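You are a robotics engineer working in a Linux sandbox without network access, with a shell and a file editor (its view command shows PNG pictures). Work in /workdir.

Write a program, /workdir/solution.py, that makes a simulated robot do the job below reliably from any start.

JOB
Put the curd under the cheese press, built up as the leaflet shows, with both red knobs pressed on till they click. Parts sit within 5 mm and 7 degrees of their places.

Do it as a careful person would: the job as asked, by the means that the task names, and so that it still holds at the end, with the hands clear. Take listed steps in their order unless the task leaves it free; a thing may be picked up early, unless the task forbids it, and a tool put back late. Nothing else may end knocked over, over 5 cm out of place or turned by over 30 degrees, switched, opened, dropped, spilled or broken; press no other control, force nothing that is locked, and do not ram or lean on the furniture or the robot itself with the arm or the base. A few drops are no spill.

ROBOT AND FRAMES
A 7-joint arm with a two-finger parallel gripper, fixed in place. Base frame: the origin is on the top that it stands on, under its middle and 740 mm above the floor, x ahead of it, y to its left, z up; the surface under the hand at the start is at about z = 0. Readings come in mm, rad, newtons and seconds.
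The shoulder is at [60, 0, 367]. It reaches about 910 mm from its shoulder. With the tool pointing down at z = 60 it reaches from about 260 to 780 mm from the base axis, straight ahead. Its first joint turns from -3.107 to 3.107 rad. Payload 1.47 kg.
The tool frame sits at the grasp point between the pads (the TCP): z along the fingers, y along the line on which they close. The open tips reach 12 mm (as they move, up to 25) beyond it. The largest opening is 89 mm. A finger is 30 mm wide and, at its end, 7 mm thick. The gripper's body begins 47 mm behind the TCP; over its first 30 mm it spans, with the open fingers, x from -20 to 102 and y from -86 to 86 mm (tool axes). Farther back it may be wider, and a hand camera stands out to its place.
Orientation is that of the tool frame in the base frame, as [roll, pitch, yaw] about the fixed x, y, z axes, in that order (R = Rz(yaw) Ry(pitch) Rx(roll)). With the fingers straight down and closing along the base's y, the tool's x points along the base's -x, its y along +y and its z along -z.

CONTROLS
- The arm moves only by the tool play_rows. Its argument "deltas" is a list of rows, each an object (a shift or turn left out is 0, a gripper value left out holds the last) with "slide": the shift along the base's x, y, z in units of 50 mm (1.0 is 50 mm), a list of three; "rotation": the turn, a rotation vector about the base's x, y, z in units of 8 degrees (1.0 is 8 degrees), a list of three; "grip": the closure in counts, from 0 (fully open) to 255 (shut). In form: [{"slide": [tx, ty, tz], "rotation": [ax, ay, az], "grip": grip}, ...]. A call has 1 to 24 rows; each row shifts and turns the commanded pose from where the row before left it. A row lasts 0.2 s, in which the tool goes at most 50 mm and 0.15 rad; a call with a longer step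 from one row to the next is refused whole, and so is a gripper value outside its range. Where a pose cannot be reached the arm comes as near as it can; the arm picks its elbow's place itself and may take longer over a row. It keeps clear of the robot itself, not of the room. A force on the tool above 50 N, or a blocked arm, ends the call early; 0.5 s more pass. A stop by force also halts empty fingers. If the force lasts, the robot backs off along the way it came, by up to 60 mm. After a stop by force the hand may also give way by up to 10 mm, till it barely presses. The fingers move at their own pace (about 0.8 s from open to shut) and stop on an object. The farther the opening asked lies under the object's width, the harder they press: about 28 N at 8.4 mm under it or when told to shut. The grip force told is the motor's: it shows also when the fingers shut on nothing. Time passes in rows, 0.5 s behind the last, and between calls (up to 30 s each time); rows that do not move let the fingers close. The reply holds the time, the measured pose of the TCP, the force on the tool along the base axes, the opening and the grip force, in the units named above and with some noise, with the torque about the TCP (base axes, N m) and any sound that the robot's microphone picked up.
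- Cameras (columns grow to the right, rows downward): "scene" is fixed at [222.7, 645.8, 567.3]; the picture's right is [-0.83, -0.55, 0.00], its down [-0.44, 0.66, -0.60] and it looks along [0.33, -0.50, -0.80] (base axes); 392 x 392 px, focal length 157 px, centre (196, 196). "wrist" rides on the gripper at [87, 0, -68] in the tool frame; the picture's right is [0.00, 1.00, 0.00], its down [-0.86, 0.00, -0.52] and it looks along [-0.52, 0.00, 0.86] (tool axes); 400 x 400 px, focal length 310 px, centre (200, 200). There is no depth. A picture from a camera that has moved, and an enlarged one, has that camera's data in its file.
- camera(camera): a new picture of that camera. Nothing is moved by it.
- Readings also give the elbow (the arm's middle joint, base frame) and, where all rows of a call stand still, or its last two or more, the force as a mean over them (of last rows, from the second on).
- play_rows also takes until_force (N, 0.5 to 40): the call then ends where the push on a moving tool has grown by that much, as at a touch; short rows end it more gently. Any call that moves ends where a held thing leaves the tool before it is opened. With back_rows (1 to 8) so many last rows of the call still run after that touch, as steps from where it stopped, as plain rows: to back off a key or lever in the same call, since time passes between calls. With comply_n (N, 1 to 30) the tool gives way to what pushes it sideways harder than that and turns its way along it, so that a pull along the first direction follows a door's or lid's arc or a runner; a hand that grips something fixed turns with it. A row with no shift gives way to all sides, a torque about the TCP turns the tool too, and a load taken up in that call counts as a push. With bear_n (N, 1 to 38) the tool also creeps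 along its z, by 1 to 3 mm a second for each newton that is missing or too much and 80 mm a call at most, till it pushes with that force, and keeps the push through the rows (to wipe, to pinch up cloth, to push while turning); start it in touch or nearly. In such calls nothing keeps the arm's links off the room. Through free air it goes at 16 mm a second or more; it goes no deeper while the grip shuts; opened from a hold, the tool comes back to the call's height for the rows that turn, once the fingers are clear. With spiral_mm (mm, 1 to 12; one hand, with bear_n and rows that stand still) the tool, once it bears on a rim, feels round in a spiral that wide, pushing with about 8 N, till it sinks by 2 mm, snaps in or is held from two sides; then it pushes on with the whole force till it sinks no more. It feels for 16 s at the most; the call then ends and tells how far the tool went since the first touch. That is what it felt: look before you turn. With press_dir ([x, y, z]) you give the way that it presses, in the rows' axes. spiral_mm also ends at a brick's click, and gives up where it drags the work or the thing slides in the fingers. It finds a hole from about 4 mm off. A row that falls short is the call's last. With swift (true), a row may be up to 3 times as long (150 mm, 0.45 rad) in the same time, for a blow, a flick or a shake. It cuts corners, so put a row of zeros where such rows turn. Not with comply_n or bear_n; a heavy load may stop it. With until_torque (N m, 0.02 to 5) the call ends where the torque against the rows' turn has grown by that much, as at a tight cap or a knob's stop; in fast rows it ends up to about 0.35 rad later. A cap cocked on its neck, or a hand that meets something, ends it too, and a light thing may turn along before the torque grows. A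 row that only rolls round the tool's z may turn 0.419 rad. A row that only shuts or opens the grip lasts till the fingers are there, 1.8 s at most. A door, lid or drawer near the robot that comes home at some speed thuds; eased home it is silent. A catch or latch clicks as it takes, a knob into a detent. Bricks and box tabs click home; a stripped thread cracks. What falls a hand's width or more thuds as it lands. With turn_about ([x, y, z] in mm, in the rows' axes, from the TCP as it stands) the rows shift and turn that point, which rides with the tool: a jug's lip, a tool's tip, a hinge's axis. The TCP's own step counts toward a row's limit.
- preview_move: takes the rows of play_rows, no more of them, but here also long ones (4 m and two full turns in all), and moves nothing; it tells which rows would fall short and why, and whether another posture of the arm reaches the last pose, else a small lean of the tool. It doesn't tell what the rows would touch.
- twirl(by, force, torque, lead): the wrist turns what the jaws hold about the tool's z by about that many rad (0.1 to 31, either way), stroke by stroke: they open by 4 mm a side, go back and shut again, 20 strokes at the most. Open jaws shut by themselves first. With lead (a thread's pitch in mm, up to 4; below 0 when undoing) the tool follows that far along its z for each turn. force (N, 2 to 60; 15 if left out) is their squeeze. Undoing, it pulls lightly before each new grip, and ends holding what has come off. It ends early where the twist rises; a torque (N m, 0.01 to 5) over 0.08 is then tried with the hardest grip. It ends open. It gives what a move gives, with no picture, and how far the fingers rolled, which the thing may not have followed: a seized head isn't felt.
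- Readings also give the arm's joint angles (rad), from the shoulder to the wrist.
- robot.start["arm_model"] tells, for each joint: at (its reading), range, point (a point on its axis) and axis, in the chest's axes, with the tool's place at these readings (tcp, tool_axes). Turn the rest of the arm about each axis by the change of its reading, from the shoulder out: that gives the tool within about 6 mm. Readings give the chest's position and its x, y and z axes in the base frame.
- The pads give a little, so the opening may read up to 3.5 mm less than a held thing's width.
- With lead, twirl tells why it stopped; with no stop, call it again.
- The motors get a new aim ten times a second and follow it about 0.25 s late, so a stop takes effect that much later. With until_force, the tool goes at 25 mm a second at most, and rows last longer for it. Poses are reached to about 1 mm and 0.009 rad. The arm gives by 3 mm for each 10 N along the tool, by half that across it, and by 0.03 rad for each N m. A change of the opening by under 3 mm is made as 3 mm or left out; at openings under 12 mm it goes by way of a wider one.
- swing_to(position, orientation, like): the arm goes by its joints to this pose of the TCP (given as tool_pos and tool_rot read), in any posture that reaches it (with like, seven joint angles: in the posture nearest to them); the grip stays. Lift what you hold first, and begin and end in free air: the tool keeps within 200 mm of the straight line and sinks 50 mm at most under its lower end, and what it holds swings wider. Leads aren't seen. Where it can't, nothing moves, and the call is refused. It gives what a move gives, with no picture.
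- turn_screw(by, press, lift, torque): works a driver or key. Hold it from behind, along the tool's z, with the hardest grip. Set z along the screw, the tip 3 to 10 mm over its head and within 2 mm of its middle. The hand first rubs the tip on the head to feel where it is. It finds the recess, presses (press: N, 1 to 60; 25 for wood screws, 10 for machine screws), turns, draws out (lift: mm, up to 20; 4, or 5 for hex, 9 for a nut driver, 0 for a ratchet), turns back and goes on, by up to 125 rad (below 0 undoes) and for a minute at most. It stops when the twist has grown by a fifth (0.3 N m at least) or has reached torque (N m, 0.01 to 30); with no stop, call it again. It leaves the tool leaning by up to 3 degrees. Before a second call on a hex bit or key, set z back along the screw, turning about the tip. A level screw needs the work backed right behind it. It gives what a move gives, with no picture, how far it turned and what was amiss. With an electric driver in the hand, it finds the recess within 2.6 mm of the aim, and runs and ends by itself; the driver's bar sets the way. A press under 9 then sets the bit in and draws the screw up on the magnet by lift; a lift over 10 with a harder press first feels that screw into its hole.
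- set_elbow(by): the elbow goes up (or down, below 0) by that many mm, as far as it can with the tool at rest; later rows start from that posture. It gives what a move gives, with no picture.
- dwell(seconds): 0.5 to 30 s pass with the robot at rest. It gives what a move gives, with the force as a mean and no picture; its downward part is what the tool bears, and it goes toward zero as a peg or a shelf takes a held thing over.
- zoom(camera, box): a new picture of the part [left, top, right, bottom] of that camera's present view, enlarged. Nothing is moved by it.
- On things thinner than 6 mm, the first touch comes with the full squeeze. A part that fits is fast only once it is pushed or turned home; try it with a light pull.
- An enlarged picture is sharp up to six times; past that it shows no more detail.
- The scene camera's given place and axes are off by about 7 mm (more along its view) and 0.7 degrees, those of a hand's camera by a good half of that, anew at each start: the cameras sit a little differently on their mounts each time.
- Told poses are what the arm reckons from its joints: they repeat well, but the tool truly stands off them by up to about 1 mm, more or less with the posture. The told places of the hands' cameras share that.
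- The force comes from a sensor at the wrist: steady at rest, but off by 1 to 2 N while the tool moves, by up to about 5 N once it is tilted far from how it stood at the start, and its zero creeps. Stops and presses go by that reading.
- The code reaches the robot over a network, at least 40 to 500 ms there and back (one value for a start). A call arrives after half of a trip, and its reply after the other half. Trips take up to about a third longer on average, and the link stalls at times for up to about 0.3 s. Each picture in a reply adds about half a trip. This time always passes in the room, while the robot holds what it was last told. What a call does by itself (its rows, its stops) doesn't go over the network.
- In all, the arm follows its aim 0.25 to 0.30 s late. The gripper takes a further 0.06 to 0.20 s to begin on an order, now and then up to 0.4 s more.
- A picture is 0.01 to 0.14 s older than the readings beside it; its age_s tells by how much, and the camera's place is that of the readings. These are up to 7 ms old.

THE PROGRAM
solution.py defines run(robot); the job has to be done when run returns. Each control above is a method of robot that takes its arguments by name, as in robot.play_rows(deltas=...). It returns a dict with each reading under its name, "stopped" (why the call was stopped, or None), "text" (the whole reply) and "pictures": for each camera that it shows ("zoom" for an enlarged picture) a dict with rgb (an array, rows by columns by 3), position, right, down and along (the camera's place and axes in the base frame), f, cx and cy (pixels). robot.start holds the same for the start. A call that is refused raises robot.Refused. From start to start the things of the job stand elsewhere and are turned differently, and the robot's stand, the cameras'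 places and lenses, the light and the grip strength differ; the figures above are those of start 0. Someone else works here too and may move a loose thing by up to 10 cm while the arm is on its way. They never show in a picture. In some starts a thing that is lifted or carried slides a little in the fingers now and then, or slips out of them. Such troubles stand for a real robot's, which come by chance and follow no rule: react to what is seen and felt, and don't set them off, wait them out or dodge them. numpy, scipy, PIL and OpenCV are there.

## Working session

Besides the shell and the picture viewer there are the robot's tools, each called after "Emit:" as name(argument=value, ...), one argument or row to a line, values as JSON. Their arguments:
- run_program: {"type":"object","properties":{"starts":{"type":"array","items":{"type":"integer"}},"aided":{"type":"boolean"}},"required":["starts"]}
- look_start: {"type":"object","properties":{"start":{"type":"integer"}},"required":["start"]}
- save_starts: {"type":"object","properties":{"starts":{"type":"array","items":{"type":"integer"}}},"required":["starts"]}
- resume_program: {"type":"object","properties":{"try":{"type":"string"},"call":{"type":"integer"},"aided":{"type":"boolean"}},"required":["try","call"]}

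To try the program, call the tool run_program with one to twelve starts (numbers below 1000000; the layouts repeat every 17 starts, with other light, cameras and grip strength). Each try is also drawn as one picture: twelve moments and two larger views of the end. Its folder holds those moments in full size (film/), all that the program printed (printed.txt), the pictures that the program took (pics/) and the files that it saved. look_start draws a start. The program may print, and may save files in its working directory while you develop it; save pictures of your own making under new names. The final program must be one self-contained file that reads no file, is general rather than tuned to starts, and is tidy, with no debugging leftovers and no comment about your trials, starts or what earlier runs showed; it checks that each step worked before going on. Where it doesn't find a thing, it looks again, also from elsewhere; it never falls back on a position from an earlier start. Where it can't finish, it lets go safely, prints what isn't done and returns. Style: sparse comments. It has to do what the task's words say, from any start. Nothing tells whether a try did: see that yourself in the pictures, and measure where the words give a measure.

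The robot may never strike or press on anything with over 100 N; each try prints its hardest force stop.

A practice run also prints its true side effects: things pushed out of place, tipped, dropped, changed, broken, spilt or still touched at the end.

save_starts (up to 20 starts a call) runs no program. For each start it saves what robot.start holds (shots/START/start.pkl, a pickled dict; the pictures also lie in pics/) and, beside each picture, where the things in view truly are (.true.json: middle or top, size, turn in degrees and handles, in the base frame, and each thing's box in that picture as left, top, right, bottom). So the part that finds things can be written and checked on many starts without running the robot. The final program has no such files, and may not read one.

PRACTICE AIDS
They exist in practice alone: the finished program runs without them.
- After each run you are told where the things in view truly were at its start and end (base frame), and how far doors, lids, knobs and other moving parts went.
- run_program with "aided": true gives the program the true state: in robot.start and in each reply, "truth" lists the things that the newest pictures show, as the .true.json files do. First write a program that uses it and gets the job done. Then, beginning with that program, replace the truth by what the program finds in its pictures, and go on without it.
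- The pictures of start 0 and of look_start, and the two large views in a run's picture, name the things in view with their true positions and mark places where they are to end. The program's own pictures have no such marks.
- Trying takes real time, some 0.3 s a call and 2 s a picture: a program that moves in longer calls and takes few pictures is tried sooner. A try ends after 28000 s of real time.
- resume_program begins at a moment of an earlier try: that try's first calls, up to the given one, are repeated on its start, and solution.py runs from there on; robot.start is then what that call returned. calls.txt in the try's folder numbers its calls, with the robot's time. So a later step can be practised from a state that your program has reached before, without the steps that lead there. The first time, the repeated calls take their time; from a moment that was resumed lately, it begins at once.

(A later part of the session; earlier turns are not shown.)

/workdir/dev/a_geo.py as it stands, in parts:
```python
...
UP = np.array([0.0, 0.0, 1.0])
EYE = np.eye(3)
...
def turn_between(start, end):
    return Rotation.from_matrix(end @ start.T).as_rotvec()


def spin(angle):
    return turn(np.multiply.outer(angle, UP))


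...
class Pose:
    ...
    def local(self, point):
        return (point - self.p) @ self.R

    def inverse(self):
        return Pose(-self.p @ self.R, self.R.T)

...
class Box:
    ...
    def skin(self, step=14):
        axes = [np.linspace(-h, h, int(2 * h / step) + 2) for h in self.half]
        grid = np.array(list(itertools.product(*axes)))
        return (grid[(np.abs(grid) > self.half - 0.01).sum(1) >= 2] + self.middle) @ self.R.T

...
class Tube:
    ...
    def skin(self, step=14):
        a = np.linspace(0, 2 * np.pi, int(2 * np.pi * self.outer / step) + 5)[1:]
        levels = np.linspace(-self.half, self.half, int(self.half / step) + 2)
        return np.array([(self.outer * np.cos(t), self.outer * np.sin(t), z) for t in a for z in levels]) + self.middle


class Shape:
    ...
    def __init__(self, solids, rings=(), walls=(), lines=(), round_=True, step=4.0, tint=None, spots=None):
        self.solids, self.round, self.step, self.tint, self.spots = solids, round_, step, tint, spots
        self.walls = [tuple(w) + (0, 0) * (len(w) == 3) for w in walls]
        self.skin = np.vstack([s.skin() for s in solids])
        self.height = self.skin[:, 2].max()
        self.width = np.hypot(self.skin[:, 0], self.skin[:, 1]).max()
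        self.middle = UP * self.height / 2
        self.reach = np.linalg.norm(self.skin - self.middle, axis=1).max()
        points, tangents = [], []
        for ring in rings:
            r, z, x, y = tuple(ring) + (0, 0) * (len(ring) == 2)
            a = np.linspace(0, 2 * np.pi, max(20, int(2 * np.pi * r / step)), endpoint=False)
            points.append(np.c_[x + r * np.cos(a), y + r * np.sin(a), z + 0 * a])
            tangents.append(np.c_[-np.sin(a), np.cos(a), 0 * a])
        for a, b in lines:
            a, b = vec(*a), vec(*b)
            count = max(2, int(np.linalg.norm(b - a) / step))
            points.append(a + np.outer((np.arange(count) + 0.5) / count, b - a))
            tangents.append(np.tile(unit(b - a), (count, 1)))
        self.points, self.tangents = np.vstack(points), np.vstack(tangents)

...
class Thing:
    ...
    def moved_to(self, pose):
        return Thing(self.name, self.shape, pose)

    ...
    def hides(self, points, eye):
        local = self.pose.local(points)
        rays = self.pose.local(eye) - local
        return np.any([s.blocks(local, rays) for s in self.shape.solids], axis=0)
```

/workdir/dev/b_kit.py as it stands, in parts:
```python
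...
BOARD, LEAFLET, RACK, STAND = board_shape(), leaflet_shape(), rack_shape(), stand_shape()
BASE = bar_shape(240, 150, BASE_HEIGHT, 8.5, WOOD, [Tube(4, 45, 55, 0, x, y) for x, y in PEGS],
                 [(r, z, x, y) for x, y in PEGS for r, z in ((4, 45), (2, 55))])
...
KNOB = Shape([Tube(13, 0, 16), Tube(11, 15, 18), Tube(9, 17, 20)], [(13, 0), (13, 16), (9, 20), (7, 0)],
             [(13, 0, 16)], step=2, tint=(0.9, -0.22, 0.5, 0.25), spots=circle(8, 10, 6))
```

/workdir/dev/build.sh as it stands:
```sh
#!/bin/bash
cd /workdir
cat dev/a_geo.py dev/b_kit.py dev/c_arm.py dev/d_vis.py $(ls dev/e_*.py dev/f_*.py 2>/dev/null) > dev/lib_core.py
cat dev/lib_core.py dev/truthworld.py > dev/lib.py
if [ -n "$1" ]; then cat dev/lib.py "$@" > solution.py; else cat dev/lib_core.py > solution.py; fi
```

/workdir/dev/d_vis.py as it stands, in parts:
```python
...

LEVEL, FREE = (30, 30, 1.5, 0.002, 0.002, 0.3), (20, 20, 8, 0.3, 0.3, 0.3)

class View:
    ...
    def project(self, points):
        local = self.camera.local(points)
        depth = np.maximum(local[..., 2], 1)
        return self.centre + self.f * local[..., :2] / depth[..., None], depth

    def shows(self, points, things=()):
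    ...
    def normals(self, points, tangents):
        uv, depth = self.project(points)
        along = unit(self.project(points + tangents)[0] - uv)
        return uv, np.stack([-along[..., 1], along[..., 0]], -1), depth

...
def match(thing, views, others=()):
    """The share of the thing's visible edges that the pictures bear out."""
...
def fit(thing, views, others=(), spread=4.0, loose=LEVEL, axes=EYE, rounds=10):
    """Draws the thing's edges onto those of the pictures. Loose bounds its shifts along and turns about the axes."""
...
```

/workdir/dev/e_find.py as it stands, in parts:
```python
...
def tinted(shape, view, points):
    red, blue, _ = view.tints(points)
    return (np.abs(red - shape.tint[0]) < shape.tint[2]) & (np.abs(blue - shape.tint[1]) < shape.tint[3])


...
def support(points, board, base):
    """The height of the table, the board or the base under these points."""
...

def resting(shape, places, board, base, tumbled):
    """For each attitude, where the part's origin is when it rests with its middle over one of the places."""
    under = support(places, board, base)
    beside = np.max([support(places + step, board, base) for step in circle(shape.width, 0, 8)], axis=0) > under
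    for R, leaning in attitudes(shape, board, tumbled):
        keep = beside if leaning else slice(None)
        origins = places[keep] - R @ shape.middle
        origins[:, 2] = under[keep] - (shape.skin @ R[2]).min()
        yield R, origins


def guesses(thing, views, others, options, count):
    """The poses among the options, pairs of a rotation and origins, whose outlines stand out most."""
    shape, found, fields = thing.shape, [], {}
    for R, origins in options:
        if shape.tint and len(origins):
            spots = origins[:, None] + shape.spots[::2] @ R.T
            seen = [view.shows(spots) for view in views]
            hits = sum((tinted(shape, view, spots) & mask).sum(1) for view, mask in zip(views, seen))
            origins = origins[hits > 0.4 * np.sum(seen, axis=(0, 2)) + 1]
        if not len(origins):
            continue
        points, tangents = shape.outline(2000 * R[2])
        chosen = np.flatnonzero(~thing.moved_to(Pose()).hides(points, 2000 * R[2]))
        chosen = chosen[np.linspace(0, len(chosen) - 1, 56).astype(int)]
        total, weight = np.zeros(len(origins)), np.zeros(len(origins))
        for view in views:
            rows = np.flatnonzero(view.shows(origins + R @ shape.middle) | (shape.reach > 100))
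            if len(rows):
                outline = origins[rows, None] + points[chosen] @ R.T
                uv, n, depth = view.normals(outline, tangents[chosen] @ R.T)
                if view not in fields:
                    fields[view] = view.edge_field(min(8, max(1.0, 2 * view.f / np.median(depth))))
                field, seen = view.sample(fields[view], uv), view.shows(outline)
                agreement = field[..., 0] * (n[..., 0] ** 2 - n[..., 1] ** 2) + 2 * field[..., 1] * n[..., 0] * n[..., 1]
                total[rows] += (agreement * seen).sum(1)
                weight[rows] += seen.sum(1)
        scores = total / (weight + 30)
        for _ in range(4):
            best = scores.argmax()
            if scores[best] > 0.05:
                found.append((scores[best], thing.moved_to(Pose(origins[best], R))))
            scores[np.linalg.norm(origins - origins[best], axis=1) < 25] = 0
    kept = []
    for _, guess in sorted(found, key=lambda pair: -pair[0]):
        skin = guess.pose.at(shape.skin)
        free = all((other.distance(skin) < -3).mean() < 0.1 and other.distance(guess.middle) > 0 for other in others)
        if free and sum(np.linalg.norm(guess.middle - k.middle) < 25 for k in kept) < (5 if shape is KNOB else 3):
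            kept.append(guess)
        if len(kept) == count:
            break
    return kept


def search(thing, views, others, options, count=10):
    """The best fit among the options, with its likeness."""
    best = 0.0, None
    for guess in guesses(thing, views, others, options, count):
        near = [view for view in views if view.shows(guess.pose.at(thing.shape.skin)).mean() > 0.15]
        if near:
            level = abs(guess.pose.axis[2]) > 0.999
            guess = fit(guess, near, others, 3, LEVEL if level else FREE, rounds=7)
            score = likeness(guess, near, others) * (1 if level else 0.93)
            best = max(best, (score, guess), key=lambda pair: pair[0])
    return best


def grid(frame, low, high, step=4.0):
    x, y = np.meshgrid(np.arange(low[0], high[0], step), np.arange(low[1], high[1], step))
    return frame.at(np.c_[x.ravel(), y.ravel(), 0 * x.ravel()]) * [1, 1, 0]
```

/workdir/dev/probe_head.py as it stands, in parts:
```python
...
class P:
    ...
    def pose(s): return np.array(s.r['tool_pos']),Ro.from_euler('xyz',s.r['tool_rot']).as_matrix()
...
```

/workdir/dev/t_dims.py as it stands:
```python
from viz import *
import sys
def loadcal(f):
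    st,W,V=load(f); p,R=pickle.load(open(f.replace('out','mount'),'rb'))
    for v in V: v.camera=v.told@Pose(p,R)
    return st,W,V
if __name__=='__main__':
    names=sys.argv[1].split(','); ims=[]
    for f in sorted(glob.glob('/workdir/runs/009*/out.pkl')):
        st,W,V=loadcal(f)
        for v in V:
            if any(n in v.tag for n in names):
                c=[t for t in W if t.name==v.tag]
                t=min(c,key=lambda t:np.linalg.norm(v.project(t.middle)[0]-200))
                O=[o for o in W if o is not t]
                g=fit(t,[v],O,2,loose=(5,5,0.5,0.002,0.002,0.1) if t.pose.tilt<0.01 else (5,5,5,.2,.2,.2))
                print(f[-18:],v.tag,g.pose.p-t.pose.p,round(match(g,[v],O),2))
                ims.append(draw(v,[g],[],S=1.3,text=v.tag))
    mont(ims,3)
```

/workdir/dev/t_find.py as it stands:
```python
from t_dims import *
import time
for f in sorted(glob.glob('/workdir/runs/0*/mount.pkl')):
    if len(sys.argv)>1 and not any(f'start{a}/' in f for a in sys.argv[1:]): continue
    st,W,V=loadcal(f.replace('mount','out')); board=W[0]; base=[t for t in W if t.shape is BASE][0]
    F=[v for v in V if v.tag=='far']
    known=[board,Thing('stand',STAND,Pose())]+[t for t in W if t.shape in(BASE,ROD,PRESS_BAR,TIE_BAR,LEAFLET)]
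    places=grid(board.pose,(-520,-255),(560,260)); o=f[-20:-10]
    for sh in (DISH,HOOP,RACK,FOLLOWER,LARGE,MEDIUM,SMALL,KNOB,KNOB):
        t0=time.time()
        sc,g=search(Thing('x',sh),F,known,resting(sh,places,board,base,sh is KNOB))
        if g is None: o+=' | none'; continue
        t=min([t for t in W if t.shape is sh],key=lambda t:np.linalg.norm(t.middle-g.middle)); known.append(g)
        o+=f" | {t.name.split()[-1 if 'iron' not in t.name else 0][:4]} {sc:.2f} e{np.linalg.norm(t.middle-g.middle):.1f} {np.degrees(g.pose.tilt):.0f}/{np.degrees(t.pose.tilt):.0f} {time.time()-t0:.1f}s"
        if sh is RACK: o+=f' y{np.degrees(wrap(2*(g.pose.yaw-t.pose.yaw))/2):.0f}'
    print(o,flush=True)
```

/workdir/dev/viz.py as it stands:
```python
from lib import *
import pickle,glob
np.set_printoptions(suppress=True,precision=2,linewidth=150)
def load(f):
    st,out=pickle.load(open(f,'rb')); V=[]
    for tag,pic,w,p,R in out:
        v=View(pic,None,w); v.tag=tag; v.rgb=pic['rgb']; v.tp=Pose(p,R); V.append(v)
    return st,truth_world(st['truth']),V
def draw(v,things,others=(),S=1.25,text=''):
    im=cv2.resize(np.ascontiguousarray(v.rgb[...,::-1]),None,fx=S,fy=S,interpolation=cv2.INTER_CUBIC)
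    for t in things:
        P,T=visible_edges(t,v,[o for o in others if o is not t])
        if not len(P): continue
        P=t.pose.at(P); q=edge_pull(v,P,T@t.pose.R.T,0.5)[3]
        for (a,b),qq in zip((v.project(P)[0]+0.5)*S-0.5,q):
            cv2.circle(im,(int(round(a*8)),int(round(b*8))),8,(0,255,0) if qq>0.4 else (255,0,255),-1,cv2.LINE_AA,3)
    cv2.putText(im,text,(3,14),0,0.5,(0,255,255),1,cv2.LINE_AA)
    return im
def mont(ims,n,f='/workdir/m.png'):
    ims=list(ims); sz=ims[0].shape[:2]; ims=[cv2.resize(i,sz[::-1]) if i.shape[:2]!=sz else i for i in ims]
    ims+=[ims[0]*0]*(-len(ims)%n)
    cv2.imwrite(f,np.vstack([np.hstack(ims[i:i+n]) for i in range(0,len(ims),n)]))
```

```bash
cd /workdir/dev; python - <<'EOF'
s=open('e_find.py').read()
s=s.replace('''def resting(shape, places, board, base, tumbled):
    """For each attitude, where the part's origin is when it rests with its middle over one of the places."""
    under = support(places, board, base)
''','''def resting(shape, places, views, board, base, tumbled):
    """For each attitude, where the part's origin is when it rests with its middle over one of the places."""
    if shape.tint:
        spots = (places + UP * support(places, board, base)[:, None])[:, None] + shape.spots[::2]
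        places = places[sum((tinted(shape, view, spots) & view.shows(spots)).sum(1) for view in views) > 1]
    under = support(places, board, base)
''')
open('e_find.py','w').write(s)
s=open('t_find.py').read()
s=s.replace("resting(sh,places,board","resting(sh,places,F,board")
s=s.replace('''        if sh is RACK''','''        Z=[v for v in V if v.tag==t.name and np.linalg.norm(v.project(t.middle)[0]-200)<60]
        if Z:
            K=[k for k in known if k is not g]
            sc,g=search(g,Z,K,resting(sh,grid(Pose(g.middle),(-12,-12),(13,13),2),Z,board,base,sh is KNOB))
            o+=f" Z {sc:.2f} e{np.linalg.norm(t.middle-g.middle):.1f} {np.degrees(g.pose.tilt):.0f}" if g else ' Z none'
        if sh is RACK''').replace(" {time.time()-t0:.1f}s"," {time.time()-t0:.0f}s")
open('t_find.py','w').write(s)
EOF
./build.sh; export OMP_NUM_THREADS=1; (python t_find.py 0 15 19 6 20 24 > /tmp/o1 & python t_find.py 25 27 29 30 31 33 > /tmp/o2; wait); cat /tmp/o1 /tmp/o2
```

```text
009_start0 | dish 0.45 e1.1 13/14 1s Z 0.70 e0.2 14 | hoop 0.70 e0.9 0/0 1s Z 0.82 e0.4 0 | rack 0.63 e1.0 0/0 1s Z 0.79 e0.4 0 y0 | foll 0.64 e0.8 0/0 5s Z 0.74 e1.1 0 | larg 0.71 e0.6 0/0 1s Z 0.88 e0.6 0 | medi 0.68 e0.7 0/0 1s Z 0.80 e0.8 0 | smal 0.66 e0.6 0/0 1s Z 0.80 e0.3 0 | knob 0.62 e0.7 0/0 1s Z 0.84 e0.5 0 | knob 0.56 e0.9 0/0 0s Z 0.85 e0.5 0
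09_start15 | dish 0.52 e1.2 0/0 1s Z 0.74 e0.7 0 | hoop 0.69 e1.1 0/0 1s Z 0.73 e0.9 0 | rack 0.65 e1.1 0/0 1s Z 0.84 e1.7 0 y0 | foll 0.60 e1.1 0/0 6s Z 0.69 e0.7 0 | larg 0.76 e1.7 0/0 2s Z 0.83 e1.0 0 | medi 0.69 e1.5 0/0 2s Z 0.80 e0.5 0 | smal 0.55 e2.0 43/42 2s Z 0.72 e1.8 42 | knob 0.51 e1.6 180/180 1s Z 0.77 e0.8 180 | knob 0.50 e2.4 90/90 1s Z 0.33 e10.3 81
009_start6 | dish 0.50 e1.1 12/13 2s Z 0.64 e0.5 13 | hoop 0.67 e1.1 0/0 2s Z 0.81 e0.7 0 | rack 0.66 e0.9 0/0 2s Z 0.83 e0.8 0 y0 | foll 0.67 e0.5 0/0 5s Z 0.65 e0.6 0 | larg 0.74 e0.7 0/0 2s Z 0.80 e0.4 0 | medi 0.72 e0.5 0/0 2s Z 0.80 e0.6 0 | smal 0.70 e0.7 0/0 2s Z 0.75 e0.7 0 | knob 0.76 e0.8 0/0 1s Z 0.78 e0.7 0 | knob 0.36 e1.0 114/134 1s
10_start19 | dish 0.55 e0.4 0/0 2s Z 0.74 e1.1 0 | hoop 0.69 e0.6 0/0 3s | rack 0.70 e0.3 0/0 2s y-0 | foll 0.67 e1.2 0/0 2s | larg 0.76 e0.8 0/0 2s | medi 0.73 e1.0 0/0 2s | smal 0.59 e0.6 0/0 2s Z 0.81 e0.4 0 | knob 0.59 e0.6 39/38 1s Z 0.63 e3.3 143 | knob 0.46 e5.8 134/41 1s Z 0.77 e0.7 41
10_start20 | dish 0.45 e1.4 0/0 3s Z 0.75 e0.8 0 | hoop 0.65 e1.3 0/0 4s | rack 0.61 e1.4 0/0 2s y-1 | foll 0.63 e1.5 0/0 3s | larg 0.70 e1.4 0/0 3s | medi 0.66 e1.4 0/0 3s | smal 0.65 e1.0 0/0 3s Z 0.83 e1.3 0 | knob 0.63 e1.0 0/0 1s Z 0.85 e1.4 0 | knob 0.34 e1.1 91/90 1s Z 0.34 e8.0 89
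10_start24 | dish 0.44 e1.2 9/11 2s Z 0.65 e0.7 11 | hoop 0.63 e0.3 0/0 2s | rack 0.69 e0.8 0/0 2s y-0 | foll 0.64 e1.1 0/0 4s | larg 0.64 e0.7 19/19 2s | medi 0.68 e0.8 0/0 2s | smal 0.63 e0.8 0/0 2s Z 0.78 e0.9 0 | knob 0.69 e0.7 0/0 1s Z 0.81 e0.8 0 | knob 0.69 e0.9 0/0 1s Z 0.90 e0.7 0
10_start25 | dish 0.54 e1.9 0/0 1s Z 0.72 e1.0 0 | hoop 0.70 e0.5 0/0 1s | rack 0.62 e0.5 0/0 1s y0 | foll 0.54 e0.4 0/0 4s | larg 0.72 e0.5 0/0 1s | medi 0.69 e1.2 0/0 1s | smal 0.69 e0.9 0/0 1s Z 0.80 e0.6 0 | knob 0.66 e0.2 0/0 1s | knob 0.36 e4.4 180/90 1s Z 0.45 e2.5 95
10_start27 | dish 0.50 e0.5 0/0 1s | hoop 0.68 e0.9 0/0 2s | rack 0.65 e0.9 0/0 2s y0 | foll 0.65 e0.7 0/0 4s | larg 0.71 e0.7 0/0 2s | medi 0.68 e1.3 0/0 2s | smal 0.56 e1.1 0/0 2s | knob 0.70 e0.4 0/0 1s | knob 0.57 e10.1 88/90 1s
10_start29 | dish 0.51 e1.9 0/0 2s Z 0.77 e0.9 0 | hoop 0.67 e1.0 0/0 2s | rack 0.68 e1.6 0/0 2s y-0 | foll 0.63 e1.9 0/0 6s | larg 0.76 e2.1 0/0 2s | medi 0.76 e1.8 0/0 2s | smal 0.73 e1.4 0/0 1s Z 0.88 e1.4 0 | knob 0.68 e1.7 0/0 1s Z 0.83 e1.1 0 | knob 0.66 e2.1 180/0 1s Z 0.88 e0.8 0
10_start30 | dish 0.52 e2.0 0/0 2s Z 0.71 e0.7 0 | hoop 0.68 e1.0 0/0 2s | rack 0.54 e0.8 15/15 2s Z 0.76 e0.8 15 y-1 | foll 0.64 e0.9 0/0 5s | larg 0.74 e0.9 0/0 2s | medi 0.71 e1.0 0/0 2s | smal 0.57 e1.0 0/0 2s Z 0.78 e0.7 0 | knob 0.61 e1.3 0/0 1s Z 0.82 e0.7 0 | knob 0.57 e0.6 180/180 1s
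10_start31 | dish 0.47 e1.8 12/14 2s Z 0.68 e0.3 14 | hoop 0.69 e0.8 0/0 2s | rack 0.61 e0.8 0/0 2s y-0 | foll 0.49 e0.7 20/20 4s Z 0.66 e0.8 20 | larg 0.70 e0.8 0/0 2s | medi 0.72 e1.1 0/0 2s | smal 0.67 e0.8 0/0 2s Z 0.80 e0.5 0 | knob 0.58 e1.0 0/0 1s Z 0.86 e0.4 0 | knob 0.44 e3.3 145/38 1s Z 0.76 e0.3 38
10_start33 | dish 0.46 e1.3 0/0 2s Z 0.75 e1.1 0 | hoop 0.60 e1.1 0/0 2s | rack 0.65 e1.8 0/0 2s y-0 | foll 0.63 e1.6 0/0 5s | larg 0.66 e2.0 0/0 2s | medi 0.63 e0.9 0/0 2s | smal 0.63 e1.7 0/0 2s Z 0.74 e1.8 0 | knob 0.58 e0.7 0/0 1s Z 0.88 e1.3 0 | knob 0.57 e1.3 0/0 1s
```

```bash
cd /workdir/dev; cat > t_knob.py <<'EOF'
from t_dims import *
import time
ims=[]
for f in sorted(glob.glob('/workdir/runs/0*/mount.pkl')):
    st,W,V=loadcal(f.replace('mount','out')); board=W[0]; base=[t for t in W if t.shape is BASE][0]
    for t in W:
        if t.shape is KNOB and t.pose.tilt>0.1:
            K=[k for k in W if k is not t]
            Z=[v for v in V if v.tag==t.name and np.linalg.norm(v.project(t.middle)[0]-200)<60]
            if not Z: continue
            t0=time.time()
            sc,g=search(t,Z,K,resting(KNOB,grid(Pose(t.middle+[1,2,0]),(-12,-12),(13,13),2),Z,board,base,True))
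            txt=f'{f[-14:-10]} {sc:.2f} e{np.linalg.norm(t.middle-g.middle):.1f} {np.degrees(g.pose.tilt):.0f}/{np.degrees(t.pose.tilt):.0f}'
            print(txt,board.pose.local(t.middle),g.middle-t.middle,round(time.time()-t0,1)); ims.append(draw(Z[0],[g],S=1,text=txt))
mont(ims,4)
EOF
python t_knob.py
```

```text
rt15 0.77 e0.8 180/180 [434. -23.  10.] [-0.07  0.71 -0.39] 0.1
rt15 0.36 e5.4 94/90 [412.  31.  13.] [-3.24 -1.55  4.04] 0.1
rt19 0.63 e3.3 143/38 [ 139.01 -234.28   16.  ] [-1.22 -1.5  -2.66] 0.2
rt19 0.58 e4.0 140/41 [404.86 -77.16  16.  ] [ 2.09 -2.02 -2.8 ] 0.2
rt20 0.34 e8.3 89/90 [270. 116.  13.] [2.51 1.98 7.62] 0.2
rt25 0.45 e2.5 95/90 [241.79 166.77  13.  ] [-2.01 -0.92  1.22] 0.2
rt31 0.76 e0.3 38/38 [404.18 -16.06  16.  ] [-0.01 -0.03 -0.34] 0.2
```

View /workdir/m.png

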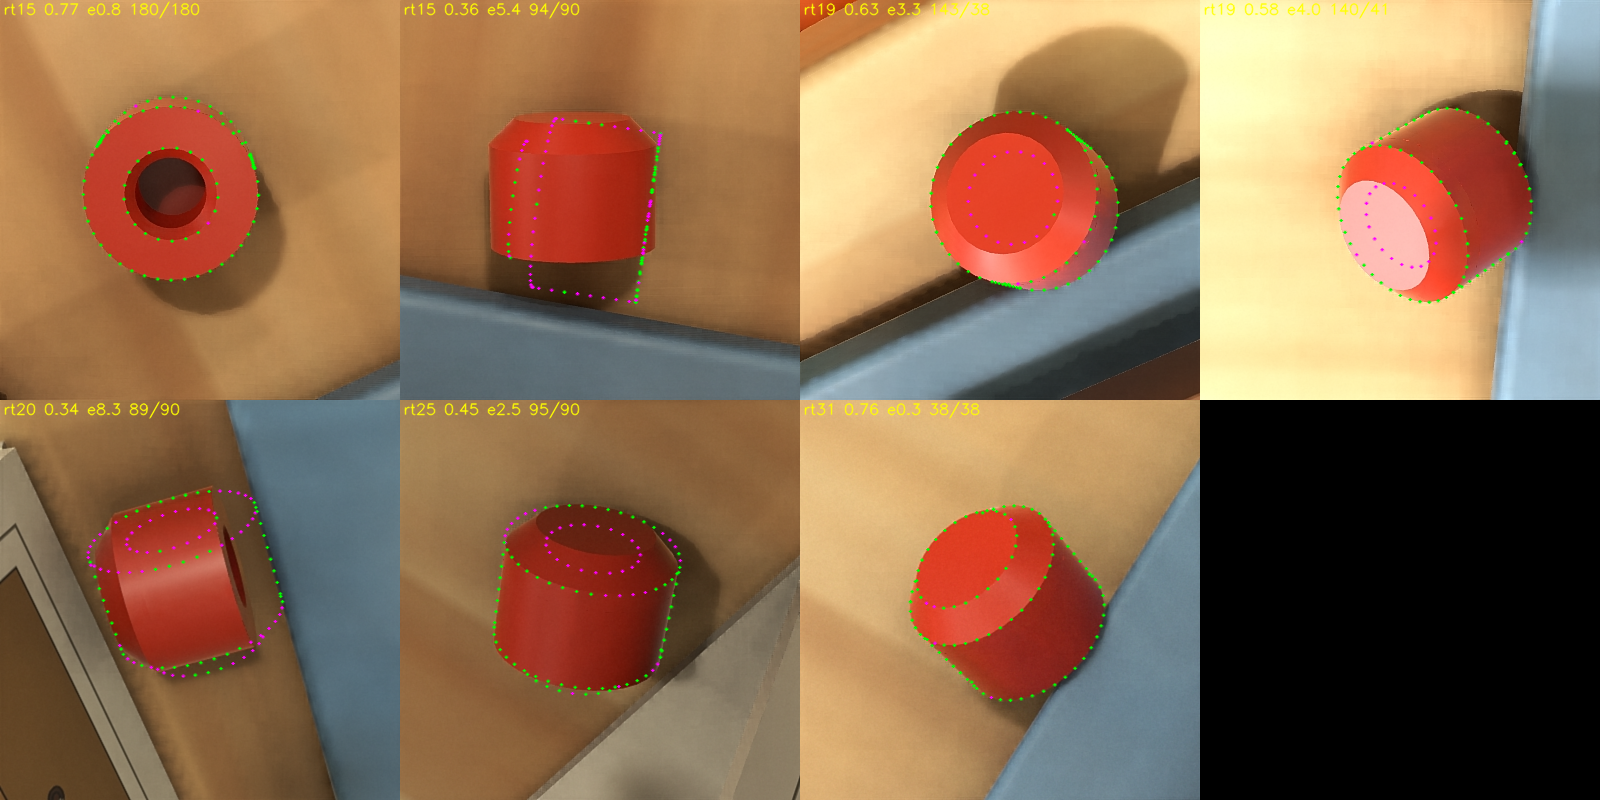

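```bash
cd /workdir/dev; python - <<'EOF'
s=open('e_find.py').read()
a=s.index("        points, tangents = shape.outline(2000"); b=s.index("                if view not in fields")
s=s[:a]+'''        total, weight = np.zeros(len(origins)), np.zeros(len(origins))
        for view in views:
            rows = np.flatnonzero(view.shows(origins[:, None] + shape.ends @ R.T).any(1))
            if len(rows):
                eye = (view.camera.p - origins[rows].mean(0)) @ R
                points, tangents = shape.outline(eye)
                chosen = np.flatnonzero(~thing.moved_to(Pose()).hides(points, eye))
                chosen = chosen[np.linspace(0, len(chosen) - 1, 56).astype(int)]
                outline = origins[rows, None] + points[chosen] @ R.T
                uv, n, depth = view.normals(outline, tangents[chosen] @ R.T)
'''+s[b:]
s=s.replace("def guesses(thing, views, others, options, count):","def guesses(thing, views, others, options, count, alike):")
s=s.replace("< (5 if shape is KNOB else 3)","< alike")
s=s.replace("def search(thing, views, others, options, count=10):","def search(thing, views, others, options, count=12, alike=4):")
s=s.replace("options, count):\n        near","options, count, alike):\n        near")
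s=s.replace("            guess = fit(guess, near, others, 3, LEVEL if level else FREE, rounds=7)","            guess = fit(guess, near, others, 3, LEVEL if level else LEANING, rounds=8)")
open('e_find.py','w').write(s)
s=open('a_geo.py').read()
s=s.replace("        points, tangents = [], []\n        for ring","        self.ends = self.skin[np.r_[self.skin.argmin(0), self.skin.argmax(0)]]\n        points, tangents = [], []\n        for ring")
open('a_geo.py','w').write(s)
s=open('d_vis.py').read()
s=s.replace("LEVEL, FREE = (30, 30, 1.5, 0.002, 0.002, 0.3), (20, 20, 8, 0.3, 0.3, 0.3)","LEVEL, LEANING = (30, 30, 1.5, 0.002, 0.002, 0.3), (20, 20, 2, 0.3, 0.3, 0.3)")
open('d_vis.py','w').write(s)
EOF
sed -i 's/Z,board,base,True))/Z,board,base,True),24,24)/' t_knob.py; ./build.sh; python t_knob.py
```

```text
rt15 0.77 e0.8 180/180 [434. -23.  10.] [-0.07  0.71 -0.39] 0.3
rt15 0.63 e1.2 90/90 [412.  31.  13.] [-0.25  0.72 -0.96] 0.3
rt19 0.79 e0.4 37/38 [ 139.01 -234.28   16.  ] [ 0.34  0.1  -0.09] 0.3
rt19 0.77 e0.9 41/41 [404.86 -77.16  16.  ] [-0.11 -0.74 -0.47] 0.3
rt20 0.63 e1.1 89/90 [270. 116.  13.] [-0.98 -0.22 -0.43] 0.3
rt25 0.71 e0.7 90/90 [241.79 166.77  13.  ] [-0.3  -0.23 -0.63] 0.3
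rt31 0.75 e0.2 38/38 [404.18 -16.06  16.  ] [-0.08 -0.08 -0.11] 0.3
```

```bash
cd /workdir/dev; cat > t_leaf.py <<'EOF'
from t_dims import *
import time
ims=[]
for f in sorted(glob.glob('/workdir/runs/0*/mount.pkl')):
    st,W,V=loadcal(f.replace('mount','out')); board=W[0]; t=[t for t in W if t.shape is LEAFLET][0]
    K=[k for k in W if k is not t]+[Thing('s',STAND,Pose())]; F=[v for v in V if v.tag in('far','near')]
    g=fit(t,F,K,6,(30,30,10,.1,.1,.1),rounds=14)
    d=t.pose.inverse()@g.pose
    t0=time.time()
    places=grid(board.pose,(-260,60),(260,300),8)
    F=[v for v in V if v.tag=='far']
    sc,h=search(t,F,[k for k in K if k.shape in(BASE,STAND)],((board.pose.R@spin(a),places) for a in np.arange(-0.45,0.46,0.04)),4)
    e=t.pose.inverse()@h.pose
    print(f[-14:-10],d.p,np.degrees(turn_between(EYE,d.R)),round(match(g,F,K),2),'|',round(sc,2),e.p,round(np.degrees(e.yaw),1),round(time.time()-t0,1),board.pose.local(t.pose.p))
    if len(ims)<6: ims+=[draw(v,[g],K) for v in V if v.tag=='far'][4:]
mont(ims,3)
EOF
python t_leaf.py
```

```text
art0 [0.44 0.85 5.3 ] [-2.86  0.16  0.3 ] 0.82 | 0.7 [0.96 2.14 1.53] 0.2 3.7 [  8.23 150.08   0.  ]
rt15 [-0.87  1.16  4.06] [-3.29  0.12 -0.08] 0.79 | 0.65 [-0.97  2.85  0.21] -0.2 3.3 [ 93.98 155.13   0.  ]
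art6 [-1.08  1.61  4.62] [-2.96  0.07 -0.32] 0.81 | 0.68 [-1.26  2.7   1.41] -0.3 3.4 [125.48 142.3    0.  ]
rt19 [-0.16  1.59  5.04] [-2.78 -0.07  0.23] 0.74 | 0.42 [-9.21  0.73 -0.22] 1.5 3.2 [-35.04 170.09   0.  ]
rt20 [-0.24  2.34  4.69] [ 1.02 -0.18 -0.43] 0.66 | 0.65 [-0.52  3.6   0.31] -0.4 5.1 [ 86.37 117.37   0.  ]
rt24 [0.6  1.16 5.58] [-3.22 -0.03  0.09] 0.81 | 0.7 [0.37 2.08 2.63] -0.0 3.8 [107.84 156.85   0.  ]
rt25 [0.19 1.63 5.15] [-3.  -0.   0.2] 0.85 | 0.72 [0.98 2.82 2.2 ] 0.1 3.0 [  5.39 170.98   0.  ]
rt27 [-0.85  0.71  4.04] [-2.87 -0.11 -0.38] 0.84 | 0.7 [-1.31  2.46 -0.14] -0.4 3.6 [ -3.14 190.06   0.  ]
rt29 [0.58 0.47 5.83] [-2.72  0.11  0.27] 0.85 | 0.78 [0.83 1.6  2.2 ] 0.2 3.6 [ 81.86 169.77   0.  ]
rt30 [1.05 0.96 5.35] [-3.12 -0.    0.13] 0.82 | 0.74 [1.43 2.22 1.65] 0.1 3.8 [ 46.68 156.01   0.  ]
rt31 [-0.44  1.18  5.57] [-3.12  0.02  0.06] 0.86 | 0.73 [0.28 2.37 2.23] -0.1 3.6 [  5.75 158.78   0.  ]
rt33 [0.74 2.34 5.04] [ 1.52 -0.17  0.08] 0.68 | 0.63 [0.88 3.38 1.56] 0.1 3.8 [116.21 158.47   0.  ]
```

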